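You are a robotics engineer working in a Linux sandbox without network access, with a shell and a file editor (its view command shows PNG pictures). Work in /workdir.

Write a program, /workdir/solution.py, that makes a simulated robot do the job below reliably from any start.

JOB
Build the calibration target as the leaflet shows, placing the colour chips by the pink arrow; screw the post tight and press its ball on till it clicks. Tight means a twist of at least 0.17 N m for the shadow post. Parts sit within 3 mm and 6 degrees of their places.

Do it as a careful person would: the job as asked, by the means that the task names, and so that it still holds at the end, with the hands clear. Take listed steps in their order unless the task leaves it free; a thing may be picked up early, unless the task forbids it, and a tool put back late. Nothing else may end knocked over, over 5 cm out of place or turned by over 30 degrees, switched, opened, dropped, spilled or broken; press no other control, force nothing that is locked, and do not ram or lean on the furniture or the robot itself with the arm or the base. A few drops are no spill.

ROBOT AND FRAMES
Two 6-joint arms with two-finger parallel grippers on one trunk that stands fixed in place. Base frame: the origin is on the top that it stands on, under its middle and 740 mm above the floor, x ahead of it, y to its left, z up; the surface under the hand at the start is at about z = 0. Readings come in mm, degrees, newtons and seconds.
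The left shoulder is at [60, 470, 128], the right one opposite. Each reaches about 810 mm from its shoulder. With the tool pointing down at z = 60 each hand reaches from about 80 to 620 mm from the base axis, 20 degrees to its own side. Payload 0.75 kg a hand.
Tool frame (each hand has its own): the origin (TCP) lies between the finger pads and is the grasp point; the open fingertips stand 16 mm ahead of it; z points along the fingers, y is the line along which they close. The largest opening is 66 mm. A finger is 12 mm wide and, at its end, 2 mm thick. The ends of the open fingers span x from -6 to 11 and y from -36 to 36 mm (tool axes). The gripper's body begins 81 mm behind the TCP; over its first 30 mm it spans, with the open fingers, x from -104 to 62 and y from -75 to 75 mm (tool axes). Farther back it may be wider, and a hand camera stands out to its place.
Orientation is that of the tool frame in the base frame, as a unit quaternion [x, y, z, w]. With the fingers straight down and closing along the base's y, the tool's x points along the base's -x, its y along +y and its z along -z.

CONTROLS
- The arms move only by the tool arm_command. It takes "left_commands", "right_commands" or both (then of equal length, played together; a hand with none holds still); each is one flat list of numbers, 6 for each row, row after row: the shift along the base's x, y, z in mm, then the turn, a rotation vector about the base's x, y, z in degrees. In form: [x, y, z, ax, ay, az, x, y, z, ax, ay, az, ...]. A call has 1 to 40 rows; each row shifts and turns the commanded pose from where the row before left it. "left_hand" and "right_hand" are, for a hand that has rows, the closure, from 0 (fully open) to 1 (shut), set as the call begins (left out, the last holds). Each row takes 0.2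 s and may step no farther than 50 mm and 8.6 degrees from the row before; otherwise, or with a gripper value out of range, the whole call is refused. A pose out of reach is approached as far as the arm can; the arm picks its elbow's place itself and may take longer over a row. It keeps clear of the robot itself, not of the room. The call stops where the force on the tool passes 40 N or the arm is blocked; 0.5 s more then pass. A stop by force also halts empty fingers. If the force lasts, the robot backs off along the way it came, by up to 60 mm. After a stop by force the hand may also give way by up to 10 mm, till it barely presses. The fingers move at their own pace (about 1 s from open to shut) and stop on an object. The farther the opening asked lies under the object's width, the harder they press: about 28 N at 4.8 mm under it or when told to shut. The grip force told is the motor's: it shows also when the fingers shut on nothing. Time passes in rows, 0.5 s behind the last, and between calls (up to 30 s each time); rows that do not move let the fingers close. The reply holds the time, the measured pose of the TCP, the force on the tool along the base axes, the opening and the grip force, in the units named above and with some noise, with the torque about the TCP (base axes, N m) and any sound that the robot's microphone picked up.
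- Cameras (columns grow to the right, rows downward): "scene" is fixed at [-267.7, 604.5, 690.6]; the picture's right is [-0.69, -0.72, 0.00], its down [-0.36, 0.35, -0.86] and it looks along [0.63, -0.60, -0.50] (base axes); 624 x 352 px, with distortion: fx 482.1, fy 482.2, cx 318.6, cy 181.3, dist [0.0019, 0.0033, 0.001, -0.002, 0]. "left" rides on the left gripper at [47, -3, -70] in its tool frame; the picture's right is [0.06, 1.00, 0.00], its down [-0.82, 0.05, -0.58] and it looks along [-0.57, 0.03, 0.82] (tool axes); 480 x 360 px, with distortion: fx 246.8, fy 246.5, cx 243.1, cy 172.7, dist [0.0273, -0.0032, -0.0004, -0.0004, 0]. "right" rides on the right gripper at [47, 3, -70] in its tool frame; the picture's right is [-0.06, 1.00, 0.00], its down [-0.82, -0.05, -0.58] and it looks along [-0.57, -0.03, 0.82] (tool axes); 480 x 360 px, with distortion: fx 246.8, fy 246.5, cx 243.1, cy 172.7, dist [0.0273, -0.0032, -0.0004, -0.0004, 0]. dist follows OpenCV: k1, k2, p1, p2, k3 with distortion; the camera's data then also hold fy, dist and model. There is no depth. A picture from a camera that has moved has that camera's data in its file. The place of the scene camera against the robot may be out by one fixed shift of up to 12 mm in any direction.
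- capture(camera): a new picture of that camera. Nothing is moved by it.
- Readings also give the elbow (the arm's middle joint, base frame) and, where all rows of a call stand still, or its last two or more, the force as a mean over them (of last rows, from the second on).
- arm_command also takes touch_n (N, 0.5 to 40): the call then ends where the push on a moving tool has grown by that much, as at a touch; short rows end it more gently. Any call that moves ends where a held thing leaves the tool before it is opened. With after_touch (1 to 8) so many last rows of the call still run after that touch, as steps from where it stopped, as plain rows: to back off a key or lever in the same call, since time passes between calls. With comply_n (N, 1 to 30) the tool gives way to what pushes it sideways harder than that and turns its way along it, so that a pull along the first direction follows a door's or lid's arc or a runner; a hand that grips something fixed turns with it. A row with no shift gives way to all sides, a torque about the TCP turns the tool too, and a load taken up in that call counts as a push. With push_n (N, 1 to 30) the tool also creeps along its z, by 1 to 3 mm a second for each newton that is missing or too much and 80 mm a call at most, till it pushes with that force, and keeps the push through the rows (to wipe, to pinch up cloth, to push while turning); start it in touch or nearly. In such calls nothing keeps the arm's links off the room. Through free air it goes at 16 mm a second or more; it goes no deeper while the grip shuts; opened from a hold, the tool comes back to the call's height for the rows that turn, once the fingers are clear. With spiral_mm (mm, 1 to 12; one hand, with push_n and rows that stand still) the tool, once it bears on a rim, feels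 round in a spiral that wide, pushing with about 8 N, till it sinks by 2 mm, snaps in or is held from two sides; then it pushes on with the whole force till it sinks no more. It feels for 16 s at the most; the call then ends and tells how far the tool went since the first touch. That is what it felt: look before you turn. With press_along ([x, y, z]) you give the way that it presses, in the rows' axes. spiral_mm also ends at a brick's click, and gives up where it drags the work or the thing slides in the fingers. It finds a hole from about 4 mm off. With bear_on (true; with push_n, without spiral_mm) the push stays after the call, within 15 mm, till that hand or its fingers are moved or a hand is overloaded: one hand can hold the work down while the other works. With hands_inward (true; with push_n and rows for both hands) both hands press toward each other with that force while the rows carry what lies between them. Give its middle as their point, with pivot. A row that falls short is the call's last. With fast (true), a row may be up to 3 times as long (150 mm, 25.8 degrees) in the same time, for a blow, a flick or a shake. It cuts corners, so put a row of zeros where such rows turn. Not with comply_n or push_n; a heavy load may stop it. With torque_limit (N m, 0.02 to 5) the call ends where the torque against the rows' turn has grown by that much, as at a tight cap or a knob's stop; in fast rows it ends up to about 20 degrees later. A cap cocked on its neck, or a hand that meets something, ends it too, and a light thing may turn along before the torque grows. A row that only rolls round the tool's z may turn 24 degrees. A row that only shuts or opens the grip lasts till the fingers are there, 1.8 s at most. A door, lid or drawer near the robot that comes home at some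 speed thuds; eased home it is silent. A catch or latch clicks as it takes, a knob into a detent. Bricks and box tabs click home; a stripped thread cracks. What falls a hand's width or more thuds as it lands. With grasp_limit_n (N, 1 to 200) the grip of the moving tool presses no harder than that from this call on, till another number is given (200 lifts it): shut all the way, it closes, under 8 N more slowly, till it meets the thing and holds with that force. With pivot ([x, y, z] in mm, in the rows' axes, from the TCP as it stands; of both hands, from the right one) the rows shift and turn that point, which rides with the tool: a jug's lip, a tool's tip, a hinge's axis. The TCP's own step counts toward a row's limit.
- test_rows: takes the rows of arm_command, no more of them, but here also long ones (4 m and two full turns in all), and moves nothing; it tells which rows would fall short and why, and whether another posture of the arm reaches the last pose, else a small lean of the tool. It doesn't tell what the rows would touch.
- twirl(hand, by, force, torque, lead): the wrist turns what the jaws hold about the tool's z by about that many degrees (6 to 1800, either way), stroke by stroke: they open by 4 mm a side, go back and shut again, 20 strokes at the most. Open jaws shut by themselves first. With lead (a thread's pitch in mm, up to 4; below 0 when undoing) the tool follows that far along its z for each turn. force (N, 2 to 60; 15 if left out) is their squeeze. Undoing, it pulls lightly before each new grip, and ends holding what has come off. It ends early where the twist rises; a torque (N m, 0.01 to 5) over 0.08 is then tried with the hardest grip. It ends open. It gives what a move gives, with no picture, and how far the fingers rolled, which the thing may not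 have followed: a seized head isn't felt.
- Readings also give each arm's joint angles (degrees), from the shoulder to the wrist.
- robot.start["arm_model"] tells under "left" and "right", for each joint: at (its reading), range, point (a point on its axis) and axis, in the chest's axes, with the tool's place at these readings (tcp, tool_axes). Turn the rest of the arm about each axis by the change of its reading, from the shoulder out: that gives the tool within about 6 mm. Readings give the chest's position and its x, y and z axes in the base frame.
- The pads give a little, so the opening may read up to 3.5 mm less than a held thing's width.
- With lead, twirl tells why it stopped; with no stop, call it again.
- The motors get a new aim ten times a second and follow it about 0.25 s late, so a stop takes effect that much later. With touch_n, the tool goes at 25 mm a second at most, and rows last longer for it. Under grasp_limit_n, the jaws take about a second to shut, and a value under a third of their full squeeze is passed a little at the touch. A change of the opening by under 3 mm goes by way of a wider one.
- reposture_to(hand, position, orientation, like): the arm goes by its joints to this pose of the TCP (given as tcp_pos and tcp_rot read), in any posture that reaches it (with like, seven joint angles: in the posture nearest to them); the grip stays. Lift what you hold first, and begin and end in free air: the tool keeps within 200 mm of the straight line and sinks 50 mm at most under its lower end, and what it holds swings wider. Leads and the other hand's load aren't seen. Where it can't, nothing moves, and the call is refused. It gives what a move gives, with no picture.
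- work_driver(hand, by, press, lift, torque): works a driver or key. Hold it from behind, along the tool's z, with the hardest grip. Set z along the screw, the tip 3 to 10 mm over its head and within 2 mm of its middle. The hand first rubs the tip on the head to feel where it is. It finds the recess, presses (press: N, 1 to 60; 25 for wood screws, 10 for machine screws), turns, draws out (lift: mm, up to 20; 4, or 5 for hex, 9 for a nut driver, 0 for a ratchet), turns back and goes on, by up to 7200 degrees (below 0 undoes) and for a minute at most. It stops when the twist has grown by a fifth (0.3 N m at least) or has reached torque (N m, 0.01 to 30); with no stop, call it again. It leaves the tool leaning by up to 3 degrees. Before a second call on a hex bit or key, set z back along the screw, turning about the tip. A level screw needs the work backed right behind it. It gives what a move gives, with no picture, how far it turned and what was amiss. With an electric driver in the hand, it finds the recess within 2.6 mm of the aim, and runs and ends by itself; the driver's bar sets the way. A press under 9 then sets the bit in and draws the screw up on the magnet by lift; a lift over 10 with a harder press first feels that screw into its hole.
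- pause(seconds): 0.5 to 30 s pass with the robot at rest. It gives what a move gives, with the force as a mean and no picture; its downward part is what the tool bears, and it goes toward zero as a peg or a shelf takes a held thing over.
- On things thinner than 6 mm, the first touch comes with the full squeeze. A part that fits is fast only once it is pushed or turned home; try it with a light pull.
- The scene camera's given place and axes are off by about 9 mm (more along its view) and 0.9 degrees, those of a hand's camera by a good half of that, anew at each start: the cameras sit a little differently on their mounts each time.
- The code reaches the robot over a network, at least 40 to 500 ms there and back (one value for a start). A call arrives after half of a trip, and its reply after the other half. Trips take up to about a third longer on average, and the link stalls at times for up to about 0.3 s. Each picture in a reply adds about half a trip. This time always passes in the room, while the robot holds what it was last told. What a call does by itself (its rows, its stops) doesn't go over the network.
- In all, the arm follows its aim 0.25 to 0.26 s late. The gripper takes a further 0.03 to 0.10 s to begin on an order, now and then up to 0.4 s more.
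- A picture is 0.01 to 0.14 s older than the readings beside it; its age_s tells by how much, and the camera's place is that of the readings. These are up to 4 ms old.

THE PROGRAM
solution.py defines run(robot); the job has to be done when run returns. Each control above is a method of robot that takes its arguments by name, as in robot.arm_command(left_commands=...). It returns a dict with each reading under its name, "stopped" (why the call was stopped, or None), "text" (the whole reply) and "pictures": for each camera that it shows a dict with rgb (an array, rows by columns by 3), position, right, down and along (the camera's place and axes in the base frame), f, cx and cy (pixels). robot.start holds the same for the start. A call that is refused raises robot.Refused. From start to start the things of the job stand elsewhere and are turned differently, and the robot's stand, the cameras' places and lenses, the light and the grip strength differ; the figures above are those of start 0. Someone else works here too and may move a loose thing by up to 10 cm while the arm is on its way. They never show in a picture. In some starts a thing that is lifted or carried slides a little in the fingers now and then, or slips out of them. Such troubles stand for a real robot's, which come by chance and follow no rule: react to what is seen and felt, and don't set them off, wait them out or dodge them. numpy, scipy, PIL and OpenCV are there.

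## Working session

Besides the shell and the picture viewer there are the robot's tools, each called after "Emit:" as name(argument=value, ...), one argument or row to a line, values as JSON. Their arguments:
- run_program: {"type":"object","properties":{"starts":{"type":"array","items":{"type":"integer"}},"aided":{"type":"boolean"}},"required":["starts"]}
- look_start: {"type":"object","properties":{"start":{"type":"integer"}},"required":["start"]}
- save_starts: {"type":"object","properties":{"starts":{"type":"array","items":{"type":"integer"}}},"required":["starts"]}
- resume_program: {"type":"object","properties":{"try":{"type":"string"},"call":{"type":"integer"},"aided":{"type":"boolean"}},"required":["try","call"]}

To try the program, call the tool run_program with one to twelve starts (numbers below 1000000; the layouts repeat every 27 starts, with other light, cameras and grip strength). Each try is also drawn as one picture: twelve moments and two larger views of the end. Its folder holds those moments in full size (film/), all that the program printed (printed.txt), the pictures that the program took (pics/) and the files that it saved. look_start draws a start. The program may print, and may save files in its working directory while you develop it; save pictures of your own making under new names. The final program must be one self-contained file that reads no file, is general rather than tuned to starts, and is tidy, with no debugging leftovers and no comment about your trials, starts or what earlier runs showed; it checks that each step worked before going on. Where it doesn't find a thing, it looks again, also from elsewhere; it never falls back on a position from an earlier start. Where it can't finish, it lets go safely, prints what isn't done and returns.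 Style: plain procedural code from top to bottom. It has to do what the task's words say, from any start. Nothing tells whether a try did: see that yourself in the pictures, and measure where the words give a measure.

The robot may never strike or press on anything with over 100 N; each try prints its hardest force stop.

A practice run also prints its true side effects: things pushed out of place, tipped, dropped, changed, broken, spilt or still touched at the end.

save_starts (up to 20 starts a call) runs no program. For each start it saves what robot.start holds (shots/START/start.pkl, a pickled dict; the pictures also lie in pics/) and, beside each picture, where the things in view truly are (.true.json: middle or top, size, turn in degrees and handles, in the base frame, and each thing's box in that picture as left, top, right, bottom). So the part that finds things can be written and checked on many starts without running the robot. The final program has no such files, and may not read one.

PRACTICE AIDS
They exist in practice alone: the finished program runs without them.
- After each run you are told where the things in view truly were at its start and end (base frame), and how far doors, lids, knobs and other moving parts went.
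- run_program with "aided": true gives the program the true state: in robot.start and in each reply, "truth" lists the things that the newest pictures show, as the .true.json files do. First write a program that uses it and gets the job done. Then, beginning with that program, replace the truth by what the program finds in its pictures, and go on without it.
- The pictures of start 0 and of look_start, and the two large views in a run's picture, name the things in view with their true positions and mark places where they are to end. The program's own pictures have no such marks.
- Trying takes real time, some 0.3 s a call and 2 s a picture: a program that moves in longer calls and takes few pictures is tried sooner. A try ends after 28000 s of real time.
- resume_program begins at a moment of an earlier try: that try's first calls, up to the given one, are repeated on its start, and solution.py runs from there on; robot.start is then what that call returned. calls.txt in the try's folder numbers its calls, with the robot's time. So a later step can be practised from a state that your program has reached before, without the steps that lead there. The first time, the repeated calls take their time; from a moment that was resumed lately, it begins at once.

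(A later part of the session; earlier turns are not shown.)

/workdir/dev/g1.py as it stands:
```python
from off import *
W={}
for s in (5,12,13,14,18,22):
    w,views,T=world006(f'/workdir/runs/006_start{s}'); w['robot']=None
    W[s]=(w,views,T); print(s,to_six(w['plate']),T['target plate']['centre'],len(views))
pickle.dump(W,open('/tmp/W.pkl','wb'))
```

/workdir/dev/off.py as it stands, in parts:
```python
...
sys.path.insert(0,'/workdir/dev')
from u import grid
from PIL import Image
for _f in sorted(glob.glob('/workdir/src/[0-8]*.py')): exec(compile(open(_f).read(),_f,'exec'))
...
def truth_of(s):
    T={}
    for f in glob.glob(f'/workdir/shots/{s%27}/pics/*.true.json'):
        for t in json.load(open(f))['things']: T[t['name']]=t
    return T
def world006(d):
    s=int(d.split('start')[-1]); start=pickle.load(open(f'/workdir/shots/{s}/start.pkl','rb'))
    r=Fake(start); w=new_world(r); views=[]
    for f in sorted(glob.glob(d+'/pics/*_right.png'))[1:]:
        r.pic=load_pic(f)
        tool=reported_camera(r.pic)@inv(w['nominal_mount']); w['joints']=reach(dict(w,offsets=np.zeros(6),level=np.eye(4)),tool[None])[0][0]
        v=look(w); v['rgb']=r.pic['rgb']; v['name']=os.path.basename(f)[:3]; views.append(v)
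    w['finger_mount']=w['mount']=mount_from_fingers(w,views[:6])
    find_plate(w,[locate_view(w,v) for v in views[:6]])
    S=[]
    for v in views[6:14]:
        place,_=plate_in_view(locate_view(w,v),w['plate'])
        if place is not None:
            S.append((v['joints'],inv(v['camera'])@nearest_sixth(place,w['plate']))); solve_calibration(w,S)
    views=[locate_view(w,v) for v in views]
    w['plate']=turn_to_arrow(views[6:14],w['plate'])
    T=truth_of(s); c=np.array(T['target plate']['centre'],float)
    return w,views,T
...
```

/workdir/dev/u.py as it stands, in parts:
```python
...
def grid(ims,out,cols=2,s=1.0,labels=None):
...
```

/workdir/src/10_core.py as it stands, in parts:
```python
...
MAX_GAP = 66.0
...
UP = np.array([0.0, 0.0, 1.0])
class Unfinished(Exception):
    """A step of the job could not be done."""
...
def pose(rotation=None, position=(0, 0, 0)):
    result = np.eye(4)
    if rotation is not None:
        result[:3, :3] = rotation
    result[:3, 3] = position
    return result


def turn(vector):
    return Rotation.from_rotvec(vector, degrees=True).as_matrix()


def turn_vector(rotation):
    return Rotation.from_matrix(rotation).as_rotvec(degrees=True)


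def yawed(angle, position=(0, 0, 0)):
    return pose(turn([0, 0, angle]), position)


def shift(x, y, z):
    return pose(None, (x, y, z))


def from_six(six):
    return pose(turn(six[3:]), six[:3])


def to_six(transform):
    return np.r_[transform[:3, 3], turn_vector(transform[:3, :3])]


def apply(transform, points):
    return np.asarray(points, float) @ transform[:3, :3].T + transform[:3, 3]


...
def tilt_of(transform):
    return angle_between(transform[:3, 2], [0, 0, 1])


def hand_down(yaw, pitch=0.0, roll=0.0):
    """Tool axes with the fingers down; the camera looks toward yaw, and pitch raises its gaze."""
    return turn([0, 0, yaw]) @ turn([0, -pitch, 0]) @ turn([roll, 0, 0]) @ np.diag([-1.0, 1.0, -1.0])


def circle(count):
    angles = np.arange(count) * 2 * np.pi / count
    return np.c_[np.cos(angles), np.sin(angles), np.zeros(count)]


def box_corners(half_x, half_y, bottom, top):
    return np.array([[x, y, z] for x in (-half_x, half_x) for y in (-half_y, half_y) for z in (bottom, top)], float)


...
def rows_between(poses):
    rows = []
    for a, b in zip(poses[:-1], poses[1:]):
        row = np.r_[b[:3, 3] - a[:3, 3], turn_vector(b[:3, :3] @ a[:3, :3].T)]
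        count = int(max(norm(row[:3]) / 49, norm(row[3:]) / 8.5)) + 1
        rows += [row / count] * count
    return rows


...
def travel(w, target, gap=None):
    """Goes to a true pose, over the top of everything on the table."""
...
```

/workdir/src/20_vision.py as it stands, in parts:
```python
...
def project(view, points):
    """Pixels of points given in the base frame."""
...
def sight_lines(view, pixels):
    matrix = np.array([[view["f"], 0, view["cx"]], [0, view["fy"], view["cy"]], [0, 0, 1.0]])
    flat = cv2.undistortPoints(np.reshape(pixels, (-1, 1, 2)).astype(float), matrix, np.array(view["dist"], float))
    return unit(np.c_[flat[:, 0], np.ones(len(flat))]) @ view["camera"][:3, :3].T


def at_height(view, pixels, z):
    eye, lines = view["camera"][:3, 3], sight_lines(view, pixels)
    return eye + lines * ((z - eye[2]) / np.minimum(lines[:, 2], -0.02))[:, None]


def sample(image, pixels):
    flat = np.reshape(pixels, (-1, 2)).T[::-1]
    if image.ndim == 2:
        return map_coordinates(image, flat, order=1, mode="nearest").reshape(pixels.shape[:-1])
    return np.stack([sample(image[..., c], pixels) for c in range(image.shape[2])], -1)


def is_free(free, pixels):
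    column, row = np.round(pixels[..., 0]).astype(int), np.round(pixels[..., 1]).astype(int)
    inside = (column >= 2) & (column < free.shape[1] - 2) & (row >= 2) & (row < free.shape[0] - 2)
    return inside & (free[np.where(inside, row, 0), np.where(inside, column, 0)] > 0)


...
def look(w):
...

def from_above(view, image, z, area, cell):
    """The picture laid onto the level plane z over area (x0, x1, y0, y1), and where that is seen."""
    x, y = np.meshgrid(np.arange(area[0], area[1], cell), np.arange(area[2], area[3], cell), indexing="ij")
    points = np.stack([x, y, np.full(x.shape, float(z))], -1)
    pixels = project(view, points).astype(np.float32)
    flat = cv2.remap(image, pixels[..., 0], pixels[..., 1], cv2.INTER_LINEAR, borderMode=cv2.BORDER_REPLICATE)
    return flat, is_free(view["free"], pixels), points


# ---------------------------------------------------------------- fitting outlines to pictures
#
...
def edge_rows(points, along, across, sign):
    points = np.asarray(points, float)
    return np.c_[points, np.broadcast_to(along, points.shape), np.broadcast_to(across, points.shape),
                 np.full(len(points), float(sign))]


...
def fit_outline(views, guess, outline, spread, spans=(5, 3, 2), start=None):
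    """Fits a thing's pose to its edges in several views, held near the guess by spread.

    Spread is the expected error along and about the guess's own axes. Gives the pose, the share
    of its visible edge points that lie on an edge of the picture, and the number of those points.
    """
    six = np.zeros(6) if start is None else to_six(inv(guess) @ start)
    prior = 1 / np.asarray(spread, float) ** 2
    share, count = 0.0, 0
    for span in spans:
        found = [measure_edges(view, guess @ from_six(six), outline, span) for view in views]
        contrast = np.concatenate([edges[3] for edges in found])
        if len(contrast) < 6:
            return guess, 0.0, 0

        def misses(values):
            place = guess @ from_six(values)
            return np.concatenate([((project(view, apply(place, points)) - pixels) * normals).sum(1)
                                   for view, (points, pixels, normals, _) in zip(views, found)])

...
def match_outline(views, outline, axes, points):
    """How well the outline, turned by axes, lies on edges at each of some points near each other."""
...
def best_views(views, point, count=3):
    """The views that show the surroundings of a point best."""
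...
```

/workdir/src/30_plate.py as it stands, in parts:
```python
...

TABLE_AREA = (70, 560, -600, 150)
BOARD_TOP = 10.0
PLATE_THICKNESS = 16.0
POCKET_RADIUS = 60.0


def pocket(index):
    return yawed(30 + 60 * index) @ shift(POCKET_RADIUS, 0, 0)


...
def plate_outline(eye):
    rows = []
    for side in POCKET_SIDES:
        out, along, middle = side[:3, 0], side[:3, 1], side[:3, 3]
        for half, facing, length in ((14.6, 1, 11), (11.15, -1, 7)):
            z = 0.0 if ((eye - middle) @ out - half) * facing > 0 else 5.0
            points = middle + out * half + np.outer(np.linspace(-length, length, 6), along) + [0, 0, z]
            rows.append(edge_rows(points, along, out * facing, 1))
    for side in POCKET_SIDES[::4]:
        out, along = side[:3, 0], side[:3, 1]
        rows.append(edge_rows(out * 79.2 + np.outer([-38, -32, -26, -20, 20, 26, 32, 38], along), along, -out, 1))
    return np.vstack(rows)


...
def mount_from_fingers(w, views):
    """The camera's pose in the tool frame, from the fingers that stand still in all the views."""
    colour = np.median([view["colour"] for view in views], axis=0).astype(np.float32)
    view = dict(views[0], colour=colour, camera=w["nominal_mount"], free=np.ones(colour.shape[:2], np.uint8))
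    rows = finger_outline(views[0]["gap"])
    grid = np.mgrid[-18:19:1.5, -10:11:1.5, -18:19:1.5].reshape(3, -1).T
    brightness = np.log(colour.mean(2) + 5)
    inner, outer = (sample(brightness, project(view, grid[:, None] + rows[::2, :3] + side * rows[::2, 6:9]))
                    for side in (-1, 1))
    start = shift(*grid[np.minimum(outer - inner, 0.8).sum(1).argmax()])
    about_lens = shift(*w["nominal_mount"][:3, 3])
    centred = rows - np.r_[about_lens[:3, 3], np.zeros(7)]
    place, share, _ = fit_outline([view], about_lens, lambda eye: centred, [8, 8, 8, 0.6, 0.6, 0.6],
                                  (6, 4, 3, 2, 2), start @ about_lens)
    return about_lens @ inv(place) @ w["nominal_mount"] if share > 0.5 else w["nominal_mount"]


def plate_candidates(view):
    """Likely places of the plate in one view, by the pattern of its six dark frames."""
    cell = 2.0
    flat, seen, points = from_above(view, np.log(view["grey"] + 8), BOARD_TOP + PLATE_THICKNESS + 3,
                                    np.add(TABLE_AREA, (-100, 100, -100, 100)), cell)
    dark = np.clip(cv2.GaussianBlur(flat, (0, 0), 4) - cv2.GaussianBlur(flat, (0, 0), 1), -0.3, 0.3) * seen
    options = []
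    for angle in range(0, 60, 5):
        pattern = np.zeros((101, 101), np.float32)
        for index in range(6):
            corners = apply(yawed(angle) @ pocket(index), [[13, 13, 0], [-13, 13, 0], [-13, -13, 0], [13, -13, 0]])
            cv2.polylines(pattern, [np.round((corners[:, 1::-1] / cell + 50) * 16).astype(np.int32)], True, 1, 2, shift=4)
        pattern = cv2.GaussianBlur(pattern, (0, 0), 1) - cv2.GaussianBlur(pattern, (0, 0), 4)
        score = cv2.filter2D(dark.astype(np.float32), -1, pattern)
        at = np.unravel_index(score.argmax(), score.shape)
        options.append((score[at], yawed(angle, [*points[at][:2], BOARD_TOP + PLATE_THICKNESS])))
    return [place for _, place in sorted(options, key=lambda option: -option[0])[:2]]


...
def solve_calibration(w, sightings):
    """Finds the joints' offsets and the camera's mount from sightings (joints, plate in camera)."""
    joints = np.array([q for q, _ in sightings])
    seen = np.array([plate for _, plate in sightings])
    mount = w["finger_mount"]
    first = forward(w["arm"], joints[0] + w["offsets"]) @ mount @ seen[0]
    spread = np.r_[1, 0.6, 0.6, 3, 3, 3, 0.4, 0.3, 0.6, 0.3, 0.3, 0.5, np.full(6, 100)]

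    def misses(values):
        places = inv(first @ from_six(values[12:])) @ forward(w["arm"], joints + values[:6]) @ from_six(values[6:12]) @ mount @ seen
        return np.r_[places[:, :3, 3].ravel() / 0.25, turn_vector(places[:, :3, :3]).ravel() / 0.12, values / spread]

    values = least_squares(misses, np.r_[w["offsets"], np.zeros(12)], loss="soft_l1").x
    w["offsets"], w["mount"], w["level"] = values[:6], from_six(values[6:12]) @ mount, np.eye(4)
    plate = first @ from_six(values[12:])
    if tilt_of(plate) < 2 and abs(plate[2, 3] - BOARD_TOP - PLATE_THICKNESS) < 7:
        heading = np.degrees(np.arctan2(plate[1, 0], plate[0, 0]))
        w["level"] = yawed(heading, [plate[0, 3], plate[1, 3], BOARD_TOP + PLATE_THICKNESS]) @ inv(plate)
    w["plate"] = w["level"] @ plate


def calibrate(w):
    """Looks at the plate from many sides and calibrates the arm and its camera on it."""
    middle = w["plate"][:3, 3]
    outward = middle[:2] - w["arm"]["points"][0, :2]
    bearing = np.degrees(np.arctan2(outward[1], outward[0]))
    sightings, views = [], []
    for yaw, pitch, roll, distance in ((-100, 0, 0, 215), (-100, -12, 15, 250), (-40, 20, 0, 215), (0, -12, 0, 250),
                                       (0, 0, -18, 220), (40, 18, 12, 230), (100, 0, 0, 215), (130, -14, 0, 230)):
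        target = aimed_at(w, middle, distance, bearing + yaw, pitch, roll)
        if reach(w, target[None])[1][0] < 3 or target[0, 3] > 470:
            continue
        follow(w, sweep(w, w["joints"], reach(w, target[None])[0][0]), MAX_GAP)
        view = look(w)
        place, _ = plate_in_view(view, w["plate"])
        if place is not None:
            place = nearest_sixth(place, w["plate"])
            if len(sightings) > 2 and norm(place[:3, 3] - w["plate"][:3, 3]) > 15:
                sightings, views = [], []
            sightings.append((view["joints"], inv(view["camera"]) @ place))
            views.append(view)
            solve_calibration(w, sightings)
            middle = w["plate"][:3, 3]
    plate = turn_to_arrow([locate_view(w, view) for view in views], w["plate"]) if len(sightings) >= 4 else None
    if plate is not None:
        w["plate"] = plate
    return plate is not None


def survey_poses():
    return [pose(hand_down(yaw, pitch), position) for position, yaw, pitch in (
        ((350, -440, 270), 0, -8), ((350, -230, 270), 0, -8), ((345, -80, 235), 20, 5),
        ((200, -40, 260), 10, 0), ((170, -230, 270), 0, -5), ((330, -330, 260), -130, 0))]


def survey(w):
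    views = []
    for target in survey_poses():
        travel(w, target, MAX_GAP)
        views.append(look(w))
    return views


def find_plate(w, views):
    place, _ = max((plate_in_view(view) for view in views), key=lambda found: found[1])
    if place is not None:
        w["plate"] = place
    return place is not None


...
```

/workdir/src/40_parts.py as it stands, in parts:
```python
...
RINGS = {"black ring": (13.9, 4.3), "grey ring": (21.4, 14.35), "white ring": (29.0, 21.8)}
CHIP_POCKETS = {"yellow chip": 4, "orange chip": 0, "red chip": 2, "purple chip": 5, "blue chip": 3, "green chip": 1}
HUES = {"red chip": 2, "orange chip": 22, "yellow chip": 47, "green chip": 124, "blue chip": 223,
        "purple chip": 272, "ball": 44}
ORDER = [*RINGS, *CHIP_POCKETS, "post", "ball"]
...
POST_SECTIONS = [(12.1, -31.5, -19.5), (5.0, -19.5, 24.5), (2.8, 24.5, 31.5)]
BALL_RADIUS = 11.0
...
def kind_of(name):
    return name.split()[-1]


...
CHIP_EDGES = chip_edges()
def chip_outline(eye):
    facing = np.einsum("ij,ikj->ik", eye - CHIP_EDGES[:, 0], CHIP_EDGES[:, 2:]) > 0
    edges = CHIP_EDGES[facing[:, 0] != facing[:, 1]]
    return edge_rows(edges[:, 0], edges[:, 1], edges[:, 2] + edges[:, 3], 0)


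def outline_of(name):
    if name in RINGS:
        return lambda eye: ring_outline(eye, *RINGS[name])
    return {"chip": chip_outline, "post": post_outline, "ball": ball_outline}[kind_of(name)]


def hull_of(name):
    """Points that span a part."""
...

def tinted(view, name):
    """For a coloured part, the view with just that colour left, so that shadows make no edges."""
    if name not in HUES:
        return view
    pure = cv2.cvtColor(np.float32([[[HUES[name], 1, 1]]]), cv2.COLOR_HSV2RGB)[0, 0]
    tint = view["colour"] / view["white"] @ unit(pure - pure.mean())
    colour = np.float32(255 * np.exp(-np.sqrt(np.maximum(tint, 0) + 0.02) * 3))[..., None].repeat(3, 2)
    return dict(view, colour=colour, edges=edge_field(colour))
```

```bash
cd /workdir && python3 - <<'EOF'
s=open('src/10_core.py').read()
s=s.replace('''def apply(transform, points):''','''def nudged(place, six):
    """The pose shifted along, and turned about, the axes of the frame that it is given in."""
    return pose(turn(six[3:]) @ place[:3, :3], place[:3, 3] + six[:3])


def difference(place, reference):
    return np.r_[place[:3, 3] - reference[:3, 3], turn_vector(place[:3, :3] @ reference[:3, :3].T)]


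def apply(transform, points):''')
s=s.replace("        row = np.r_[b[:3, 3] - a[:3, 3], turn_vector(b[:3, :3] @ a[:3, :3].T)]\n","        row = difference(b, a)\n")
s=s.replace('''def circle(count):''','''def grid(*axes):
    return np.stack(np.meshgrid(*axes, indexing="ij"), -1).astype(float)


def circle(count):''')
s=s.replace("    return np.array([[x, y, z] for x in (-half_x, half_x) for y in (-half_y, half_y) for z in (bottom, top)], float)","    return grid((-half_x, half_x), (-half_y, half_y), (bottom, top)).reshape(-1, 3)")
open('src/10_core.py','w').write(s)

s=open('src/20_vision.py').read()
s=s.replace("six = np.zeros(6) if start is None else to_six(inv(guess) @ start)","six = np.zeros(6) if start is None else difference(start, guess)")
s=s.replace("guess @ from_six(six)","nudged(guess, six)").replace("guess @ from_six(values)","nudged(guess, values)")
s=s.replace("Spread is the expected error along and about the guess's own axes. Gives the pose, the share\n    of its visible edge points that lie on an edge of the picture, and the number of those points.","Spread is the expected error along and about the views' axes. Gives the pose, the share of\n    its visible edge points that lie on an edge of the picture, and the number of those points.")
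i=s.index('def from_above'); j=s.index('# ---------------------------------------------------------------- fitting')
s=s[:i]+'''def laid_on(view, image, points):
    """The picture laid onto a grid of points, and which of them it shows."""
    pixels = project(view, points).astype(np.float32)
    flat = cv2.remap(image, pixels[..., 0], pixels[..., 1], cv2.INTER_LINEAR, borderMode=cv2.BORDER_REPLICATE)
    return flat, is_free(view["free"], pixels)


def mosaic(views, images, points):
    """The mean of one image per view over a grid of points, with near and steep views counting most."""
    total, weight = 0.0, 1e-12
    for view, image in zip(views, images):
        flat, shown = laid_on(view, np.float32(image), points)
        sight = view["camera"][:3, 3] - points
        trust = shown * (sight[..., 2] / (sight ** 2).sum(-1)) ** 3
        total, weight = total + flat * trust, weight + trust
    return np.float32(total / weight)


'''+s[j:]
s=s.replace('''def at_height(view, pixels, z):
    eye, lines = view["camera"][:3, 3], sight_lines(view, pixels)
    return eye + lines * ((z - eye[2]) / np.minimum(lines[:, 2], -0.02))[:, None]


''','')
open('src/20_vision.py','w').write(s)

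s=open('src/30_plate.py').read()
s=s.replace('''    flat, seen, points = from_above(view, np.log(view["grey"] + 8), BOARD_TOP + PLATE_THICKNESS + 3,
                                    np.add(TABLE_AREA, (-100, 100, -100, 100)), cell)
''','''    points = table_grid(cell, BOARD_TOP + PLATE_THICKNESS + 3, 100)
    flat, seen = laid_on(view, np.log(view["grey"] + 8), points)
''')
s=s.replace('''def pocket(index):''','''def table_grid(cell, z, border=0):
    x0, x1, y0, y1 = TABLE_AREA
    return grid(np.arange(x0 - border, x1 + border, cell), np.arange(y0 - border, y1 + border, cell), [z])[:, :, 0]


def pocket(index):''')
s=s.replace("    grid = np.mgrid[-18:19:1.5, -10:11:1.5, -18:19:1.5].reshape(3, -1).T","    shifts = np.mgrid[-18:19:1.5, -10:11:1.5, -18:19:1.5].reshape(3, -1).T")
s=s.replace("project(view, grid[:, None] + rows","project(view, shifts[:, None] + rows").replace("shift(*grid[np.minimum","shift(*shifts[np.minimum")
s=s.replace("TABLE_AREA = (70, 560, -600, 150)","TABLE_AREA = (40, 560, -590, 200)")
s=s.replace('''    if tilt_of(plate) < 2 and abs(plate[2, 3] - BOARD_TOP - PLATE_THICKNESS) < 7:
        heading = np.degrees(np.arctan2(plate[1, 0], plate[0, 0]))
        w["level"] = yawed(heading, [plate[0, 3], plate[1, 3], BOARD_TOP + PLATE_THICKNESS]) @ inv(plate)
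''','''    if tilt_of(plate) < 2:
        heading = np.degrees(np.arctan2(plate[1, 0], plate[0, 0]))
        height = PLATE_THICKNESS + (BOARD_TOP if plate[2, 3] > PLATE_THICKNESS + BOARD_TOP / 2 else 0)
        w["level"] = yawed(heading, [plate[0, 3], plate[1, 3], height]) @ inv(plate)
    else:
        w["level"] = shift(0, 0, -apply(plate, 88 * circle(6) - PLATE_THICKNESS * UP)[:, 2].min())
''')
i=s.index('def survey_poses'); j=s.index('def find_plate')
s=s[:i]+'''def survey(w):
    """Views that between them show the whole work area twice."""
    views = []
    for x, y, yaw, pitch in ((250, -400, 0, -25), (200, -280, 30, -25), (175, -50, 0, -18), (340, -200, 20, -10),
                             (310, -50, 120, -12), (440, -170, 170, -12), (440, -450, 90, -25), (300, -510, 90, -12)):
        travel(w, pose(hand_down(yaw, pitch), (x, y, 235)), MAX_GAP)
        views.append(look(w))
    return views


'''+s[j:]
s=s.replace('''    if plate is not None:
        w["plate"] = plate
    return plate is not None
''','''    if plate is None:
        return []
    w["plate"] = plate
    pixels = [project(view, apply(plate, 32 * circle(12))) for view in views]
    w["white"] = np.median(np.vstack([sample(view["colour"], at[is_free(view["free"], at)])
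                                      for view, at in zip(views, pixels)]), axis=0)
    return views
''')
s=s.replace('''"""Looks at the plate from many sides and calibrates the arm and its camera on it."""''','''"""Calibrates the arm and its camera on the plate, seen from many sides; gives those views."""''')
open('src/30_plate.py','w').write(s)

s=open('src/40_parts.py').read()
s=s[:s.index('\n\ndef tinted')]+'\n' if 'def tinted' in s else s
s=s.replace('''    edges = CHIP_EDGES[facing[:, 0] != facing[:, 1]]
''','''    edges = CHIP_EDGES[facing.any(1)]
''')
open('src/40_parts.py','w').write(s.rstrip('\n')+'\n')
EOF
cat > src/50_search.py <<'EOF'


# ---------------------------------------------------------------- what stands on the table

def find_board(w, views):
    """The blue-grey board as a pose and half sizes, with its x away from the robot."""
    points = table_grid(2.0, BOARD_TOP)
    blueness = mosaic(views, [np.log((view["colour"] + 5) / w["white"]) @ [-1, 0, 1] for view in views], points)
    mask = cv2.morphologyEx(np.uint8(cv2.GaussianBlur(blueness, (0, 0), 1) > 0.055), cv2.MORPH_OPEN, np.ones((17, 17)))
    contours = cv2.findContours(mask, cv2.RETR_EXTERNAL, cv2.CHAIN_APPROX_SIMPLE)[0]
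    if not contours:
        raise Unfinished("the kit's board was not found")
    cells = max(contours, key=cv2.contourArea)[:, 0]
    middle, _, angle = cv2.minAreaRect(np.float32(points[cells[:, 1], cells[:, 0], :2]))
    rough = yawed((angle + 45) % 90 - 45, [*middle, BOARD_TOP])
    rows = []
    for side, (out, length) in enumerate([BOARD_HALF, BOARD_HALF[::-1]] * 2):
        axes = turn([0, 0, 90 * side])
        rows.append(edge_rows(grid([out], np.linspace(-length, length, 22)[1:-1], [0]).reshape(-1, 3) @ axes.T,
                              axes[:, 1], axes[:, 0], 0))
    w["board"] = fit_outline(views, rough, lambda eye: np.vstack(rows), [10, 10, 0.1, 0.01, 0.01, 2], (9, 6, 4, 3))[0]


def box_distance(local, half):
    beyond = np.abs(local) - half
    return norm(np.maximum(beyond, 0), axis=-1) + np.minimum(beyond.max(-1), 0)


def cylinder_distance(local, radius, bottom, top):
    flat = np.stack([norm(local[..., :2], axis=-1), local[..., 2] - (bottom + top) / 2], -1)
    return box_distance(flat, [radius, (top - bottom) / 2])


def beyond_plate(local):
    return (local @ (circle(6) @ turn([0, 0, 30])).T).max(-1) - PLATE_APOTHEM


def surface(w, points):
    """The height of the table, the board or the plate at some points."""
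    on_board = box_distance(apply(inv(w["board"]), points)[..., :2], BOARD_HALF) < 0
    local = apply(inv(w["plate"]), points)
    return np.where(beyond_plate(local) < 0, points[..., 2] - local[..., 2], on_board * BOARD_TOP)


def room_distance(w, points):
    """Distance to the leaflet behind the board, the basket beside it and the robot's own stands."""
    local = apply(inv(w["board"]), points) - [0, 0, -BOARD_TOP]
    leaflet = (BOARD_HALF[0] + 18 - local[..., 0]) * 0.89 + local[..., 2] * 0.45
    basket = box_distance(local - [135, BOARD_HALF[1] + 240, 0], [150, 220, 76])
    laundry = box_distance(local - [135, BOARD_HALF[1] + 240, 0], [120, 190, 135])
    from_shoulder = points - w["arm"]["points"][0] * [1, 1, 0]
    return np.min([leaflet, basket, laundry, cylinder_distance(from_shoulder, 95, -20, 15),
                   cylinder_distance(from_shoulder, 60, 0, 170), cylinder_distance(points, 50, 0, 600)], axis=0)


def part_distance(name, place, points):
    local = apply(inv(place), points)
    if name == "ball":
        return norm(local, axis=-1) - BALL_RADIUS
    if name == "post":
        return np.min([cylinder_distance(local, *section) for section in POST_SECTIONS], axis=0)
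    return cylinder_distance(local, RINGS[name][0], -6.5, 6.5) if name in RINGS else box_distance(local, [11, 11, 8.5])


def clearance(w, points, ignoring=None):
    """Distance from points to the nearest thing, the part to be ignored and the held one apart."""
    local = apply(inv(w["plate"]), points)
    beyond = beyond_plate(local)
    frames = np.maximum(np.maximum(beyond + 3, 44 - norm(local[..., :2], axis=-1)), local[..., 2] - FRAME_HEIGHT)
    distances = [points[..., 2], box_distance(apply(inv(w["board"]), points) + [0, 0, 20], [*BOARD_HALF, 20]),
                 np.maximum(beyond, local[..., 2]), frames, cylinder_distance(local, 4, 0, STUD_HEIGHT),
                 room_distance(w, points) - 3]
    distances += [part_distance(name, place, points) - 1 for name, place in w["parts"].items()
                  if name not in (ignoring, w["held"])]
    return np.min(distances, axis=0)


# ---------------------------------------------------------------- finding the parts

def colour_mask(w, view, name):
    hue, saturation, value = cv2.split(cv2.cvtColor(np.float32(view["colour"] / w["white"]), cv2.COLOR_RGB2HSV))
    width = 9 if HUES[name] < 60 else 20
    return (np.abs((hue - HUES[name] + 180) % 360 - 180) < width) & (saturation > (0.45 if width < 10 else 0.3)) & (value > 0.08)


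def orientations(name, tilts):
    """A spread of the ways a part can be turned, with its axis at each of the tilts."""
    if name == "ball":
        return [np.eye(3)]
    spins = range(0, 90, 15) if kind_of(name) == "chip" else [0]
    return [turn(tilt * about) @ turn([0, 0, spin]) for tilt in tilts
            for about in circle(int(min(tilt / 2.4, 20)) or 1) for spin in spins]


def resting_height(name, axes):
    return -(hull_of(name) @ axes[2]).min()


def peaks(score, points, count, apart=22):
    found = []
    for _ in range(count):
        best = np.unravel_index(score.argmax(), score.shape)
        found.append((score[best], points[best]))
        score = np.where(norm(points - points[best], axis=-1) < apart, -1, score)
    return found


def likely_spots(w, views, name, near=None, within=1e9):
    """The places where a part most likely is, by its colour or else by its outline."""
    points = table_grid(2.0 if name in HUES else 3.0, BOARD_TOP)
    points[..., 2] = surface(w, points) + 8
    allowed = room_distance(w, points) > 3
    if near is not None:
        allowed &= norm(points[..., :2] - near[:2], axis=-1) < within
    for other, place in w["parts"].items():
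        if other != name and other in w["placed"]:
            allowed &= norm(points[..., :2] - place[:2, 3], axis=-1) > 8
    if name in HUES:
        share = mosaic(views, [colour_mask(w, view, name) for view in views], points)
        score = cv2.GaussianBlur(share, (0, 0), 3.5) - cv2.GaussianBlur(share, (0, 0), 14)
        return [spot for value, spot in peaks(score * allowed, points, 3) if value > 0.12]
    score = np.zeros(allowed.shape)
    for i, j in np.mgrid[:len(points):16, :points.shape[1]:16].reshape(2, -1).T:
        tile = np.s_[i:i + 16, j:j + 16]
        spots = points[tile].reshape(-1, 3)
        shown = best_views(views, spots.mean(0), 2) if allowed[tile].any() else []
        uneven = np.ptp(surface(w, spots.mean(0) + 45 * circle(8))) > 5
        tilts = [0] + ([30] if uneven and name in RINGS else []) + ([83] if name == "post" and near is not None else [])
        for axes in orientations(name, tilts) if shown else []:
            raised_spots = spots + UP * (resting_height(name, axes) - 8)
            if name in RINGS and axes[2, 2] < 0.99:
                raised_spots[:, 2] = spots[:, 2].min() + 6
            match = match_outline(shown, outline_of(name), axes, raised_spots) - 0.03 * (axes[2, 2] < 0.99)
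            score[tile] = np.maximum(score[tile], match.reshape(score[tile].shape))
    return [spot for value, spot in peaks(score * allowed, points, 5, 16) if value > 0.15]


def pose_at(w, views, name, spot):
    """The pose that fits a part best near a spot, and how well it fits."""
    views = best_views(views, spot)
    if not views:
        return None, 0.0
    outline, starts = outline_of(name), []
    steps = np.arange(-7.5, 8, 2.5)
    floors = np.unique(np.round(surface(w, spot + np.vstack([12 * circle(6), [0, 0, 0]])) / 5) * 5)
    tilts = {"ring": (0, 14, 27, 40), "chip": (0, 17, 33, 57, 73, 90), "post": (0, 20, 70, 83), "ball": (0,)}[kind_of(name)]
    for axes in orientations(name, tilts):
        heights = floors + resting_height(name, axes)
        if name == "ball":
            heights = np.r_[heights, heights + 2]
        points = grid(spot[0] + steps, spot[1] + steps, heights).reshape(-1, 3)
        match = match_outline(views, outline, axes, points)
        starts.append((match.max(), pose(axes, points[match.argmax()])))
    starts.sort(key=lambda start: -start[0])
    lying = {"chip": 90, "post": 83}.get(kind_of(name), 0)
    best = (None, 0.0)
    resting = [next(place for _, place in starts if abs(tilt_of(place) - tilt) < 1) for tilt in sorted({0, lying})]
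    for index, start in enumerate(resting + [place for _, place in starts[:3]]):
        loose = index >= len(resting)
        spread = [4, 4, 2, 10, 10, 10] if loose else [4, 4, 1.5, 0.3, 0.3, 10]
        place, share, count = fit_outline(views, start, outline, spread, (4, 3, 2, 2))
        share = share * count / (count + 4) - 0.06 * loose
        if share > best[1]:
            best = (place, share)
    return best


def is_gold(w, views, place):
    """Tells the gold ball from the yellow chip by its deeper colour."""
    values = []
    for view in best_views(views, place[:3, 3]):
        colour = sample(view["colour"], project(view, place[:3, 3] + grid(*[(-5, 0, 5)] * 3).reshape(-1, 3))) / w["white"]
        values += list(1 - colour.min(1) / (colour.max(1) + 1e-6))
    return np.median(values) > 0.74


def find_part(w, views, name, near=None, within=1e9):
    """A part's pose as these views show it, or None, and how well it fits."""
    best = (None, 0.0)
    for spot in likely_spots(w, views, name, near, within):
        place, share = pose_at(w, views, name, spot)
        if place is not None and name in ("ball", "yellow chip") and is_gold(w, views, place) != (name == "ball"):
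            share -= 0.15
        if share > best[1]:
            best = (place, share)
    return best
EOF
python3 - <<'EOF'
s=open('/workdir/src/30_plate.py').read()
s=s.replace("PLATE_THICKNESS = 16.0\n","BOARD_HALF = (150.0, 280.0)\nPLATE_THICKNESS = 16.0\nPLATE_APOTHEM = 79.2\nFRAME_HEIGHT = 5.0\nSTUD_HEIGHT = 24.0\n")
s=s.replace("> 0 else 5.0","> 0 else FRAME_HEIGHT").replace("out * 79.2 +","out * PLATE_APOTHEM +")
open('/workdir/src/30_plate.py','w').write(s)
s=open('/workdir/dev/off.py').read()
s=s.replace("from u import grid\n","from u import grid as montage\n")
s=s.replace("    T=truth_of(s);","""    px=[project(v,apply(w['plate'],32*circle(12))) for v in views[6:14]]
    w['white']=np.median(np.vstack([sample(v['colour'],a[is_free(v['free'],a)]) for v,a in zip(views[6:14],px)]),axis=0)
    T=truth_of(s);""")
s+='''
TN={'black ring':'black target ring','grey ring':'grey target ring','white ring':'white target ring','post':'shadow post','ball':'post ball',**{n:n.replace(' chip',' colour chip') for n in CHIP_POCKETS}}
'''
open('/workdir/dev/off.py','w').write(s)
EOF
cd dev && python3 g1.py && cat > g9.py <<'EOF'
from off import *
import time
W=pickle.load(open('/tmp/W.pkl','rb'))
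for s,(w,views,T) in W.items():
    if len(sys.argv)>1 and str(s) not in sys.argv[1:]: continue
    vs=views[:14]; t=time.time(); find_board(w,vs); off=np.r_[w['plate'][:2,3]-T['target plate']['centre'][:2],0]
    print(s,'board',to_six(w['board'])-np.r_[off,0,0,0],T['target kit board']['centre'])
    for n in ORDER:
        t=time.time(); p,sh=find_part(w,vs,n); tr=T[TN[n]]
        print('   ',n.ljust(12),None if p is None else (p[:3,3]-off-tr['centre']).round(0),round(sh,2),None if p is None else round(tilt_of(p)),tr['tilt'],round(time.time()-t,1))
EOF
python3 g9.py
```

```text
5 [ 367.89 -181.71   26.      0.      0.   -149.36] [360.0, -187.0, 30.0] 36
12 [ 306.53 -223.15   26.      0.      0.     10.84] [297.0, -222.0, 30.0] 36
13 [ 392.43 -193.93   26.      0.      0.     75.58] [394.0, -194.0, 30.0] 36
14 [ 192.16 -247.77   22.75    1.73   -4.49  -37.16] [180.0, -245.0, 26.0] 36
18 [ 360.7  -195.69   26.      0.     -0.   -151.25] [355.0, -188.0, 30.0] 36
22 [ 214.9  -204.5    24.8    -8.67   -0.92  167.49] [209.0, -203.0, 28.0] 36
5 board [ 360.34 -233.01    9.93   -0.      0.      0.7 ] [360.0, -232.0, 8.0]
    black ring   [ 0. -2.  0.] 0.61 35 36 3.1
    grey ring    [ 2. -3. -1.] 0.75 0 0 3.3
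    white ring   [ 2.  1. -1.] 0.84 0 0 3.3
    yellow chip  [-3. -2. -1.] 0.67 0 0 2.1
    orange chip  [-3. -0. -1.] 0.63 0 0 0.8
    red chip     [-3.  1. -1.] 0.72 0 0 1.8
    purple chip  [-2. -1. -1.] 0.61 0 0 1.7
    blue chip    [-2. -1. -0.] 0.56 0 0 0.8
    green chip   [-2.  0. -1.] 0.6 0 0 0.8
    post         [2. 1. 1.] 0.64 0 0 1.3
    ball         [-1. -2. -1.] 0.7 0 0 0.3
12 board [ 359.75 -232.59    9.96   -0.     -0.      0.04] [360.0, -232.0, 8.0]
    black ring   [-0. -0. -1.] 0.77 0 0 3.0
    grey ring    [-0. -0. -2.] 0.85 0 0 3.3
    white ring   [-0. -1.  1.] 0.81 14 14 3.3
    yellow chip  [ 0. -0. -0.] 0.68 0 0 1.2
    orange chip  [ 0.  0. -1.] 0.7 0 0 0.6
    red chip     [ 0. -0. -1.] 0.71 0 0 1.6
    purple chip  [ 0. -0. -0.] 0.7 0 0 0.6
    blue chip    [-0. -1.  1.] 0.57 6 0 0.8
    green chip   [-0. -0. -1.] 0.71 0 0 1.6
    post         [0. 0. 2.] 0.73 0 0 1.3
    ball         [ 1. -2. -1.] 0.65 0 146 0.2
13 board [ 359.95 -232.53    9.94   -0.     -0.      0.15] [360.0, -232.0, 8.0]
    black ring   [ 0. -1. -1.] 0.8 0 0 2.7
    grey ring    [197. 302.   1.] 0.77 25 22 3.1
    white ring   [ 0. -0. -1.] 0.87 0 0 3.2
    yellow chip  [-0. -0. -0.] 0.74 0 0 1.2
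    orange chip  [-1. -0.  1.] 0.57 5 0 0.8
    red chip     [-0. -0. -1.] 0.64 0 0 0.8
    purple chip  [-1.  1. -1.] 0.68 0 0 1.2
    blue chip    [-0. -0. -0.] 0.54 0 0 0.8
    green chip   [ 0.  0. -1.] 0.68 0 0 0.8
    post         [0. 0. 1.] 0.78 0 0 1.3
    ball         [  8. 564. -10.] 0.34 0 0 0.3
14 board [ 355.45 -234.45   10.      0.      0.     -1.89] [356.0, -233.0, 8.0]
    black ring   [ 2. -5. -2.] 0.73 0 0 3.0
    grey ring    [-2. -5. -1.] 0.68 0 0 3.2
    white ring   [-3. -3. -2.] 0.89 0 0 3.3
    yellow chip  [ 3. -2.  1.] 0.67 0 0 1.4
    orange chip  [ 4. -3.  1.] 0.64 0 0 0.8
    red chip     [ 4. -3.  0.] 0.65 0 0 0.8
    purple chip  [ 3. -2.  0.] 0.67 0 0 0.8
    blue chip    [ 3. -3. -0.] 0.59 0 0 0.8
    green chip   [ 2. -5. -1.] 0.72 0 0 1.5
    post         [ 1. -3. -1.] 0.73 0 0 1.4
    ball         [-2. -4. -1.] 0.52 0 0 0.2
18 board [ 353.75 -233.87    9.93   -0.      0.     -1.29] [355.0, -233.0, 8.0]
    black ring   [  99. -214.    3.] 0.68 0 39 3.0
    grey ring    [-7.  0. -1.] 0.73 0 0 3.3
    white ring   [-5.  1. -2.] 0.86 0 0 3.3
    yellow chip  [ 3.  4. -1.] 0.72 87 90 1.8
    orange chip  [ 3.  1. -2.] 0.64 0 0 1.8
    red chip     [ 3. -1.  0.] 0.66 0 0 1.7
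    purple chip  [ 2.  5. -1.] 0.68 0 0 1.0
    blue chip    [ 2.  3. -1.] 0.64 0 0 1.4
    green chip   [ 2. -1.  0.] 0.62 0 0 0.8
    post         [-4. -2.  1.] 0.79 0 0 1.4
    ball         [-7. -2. -1.] 0.65 0 0 0.3
22 board [ 358.25 -232.87    9.96    0.      0.     -0.25] [360.0, -232.0, 8.0]
    black ring   [-2. -1. -1.] 0.68 28 32 3.0
    grey ring    [-2. -1. -2.] 0.93 0 0 3.3
    white ring   [-2. -2. -2.] 0.87 0 0 3.3
    yellow chip  [ 1. -1.  1.] 0.67 0 0 1.5
    orange chip  [ 1. -1. -0.] 0.7 0 0 1.5
    red chip     [ 1. -1. -1.] 0.71 0 0 0.8
    purple chip  [1. 0. 0.] 0.69 90 90 0.8
    blue chip    [ 0. -1. -0.] 0.66 0 0 0.8
    green chip   [ 1. -1. -2.] 0.71 0 0 0.8
    post         [-3. -1. -1.] 0.75 0 0 1.4
    ball         [-1.  0. -1.] 0.69 0 0 0.2
```

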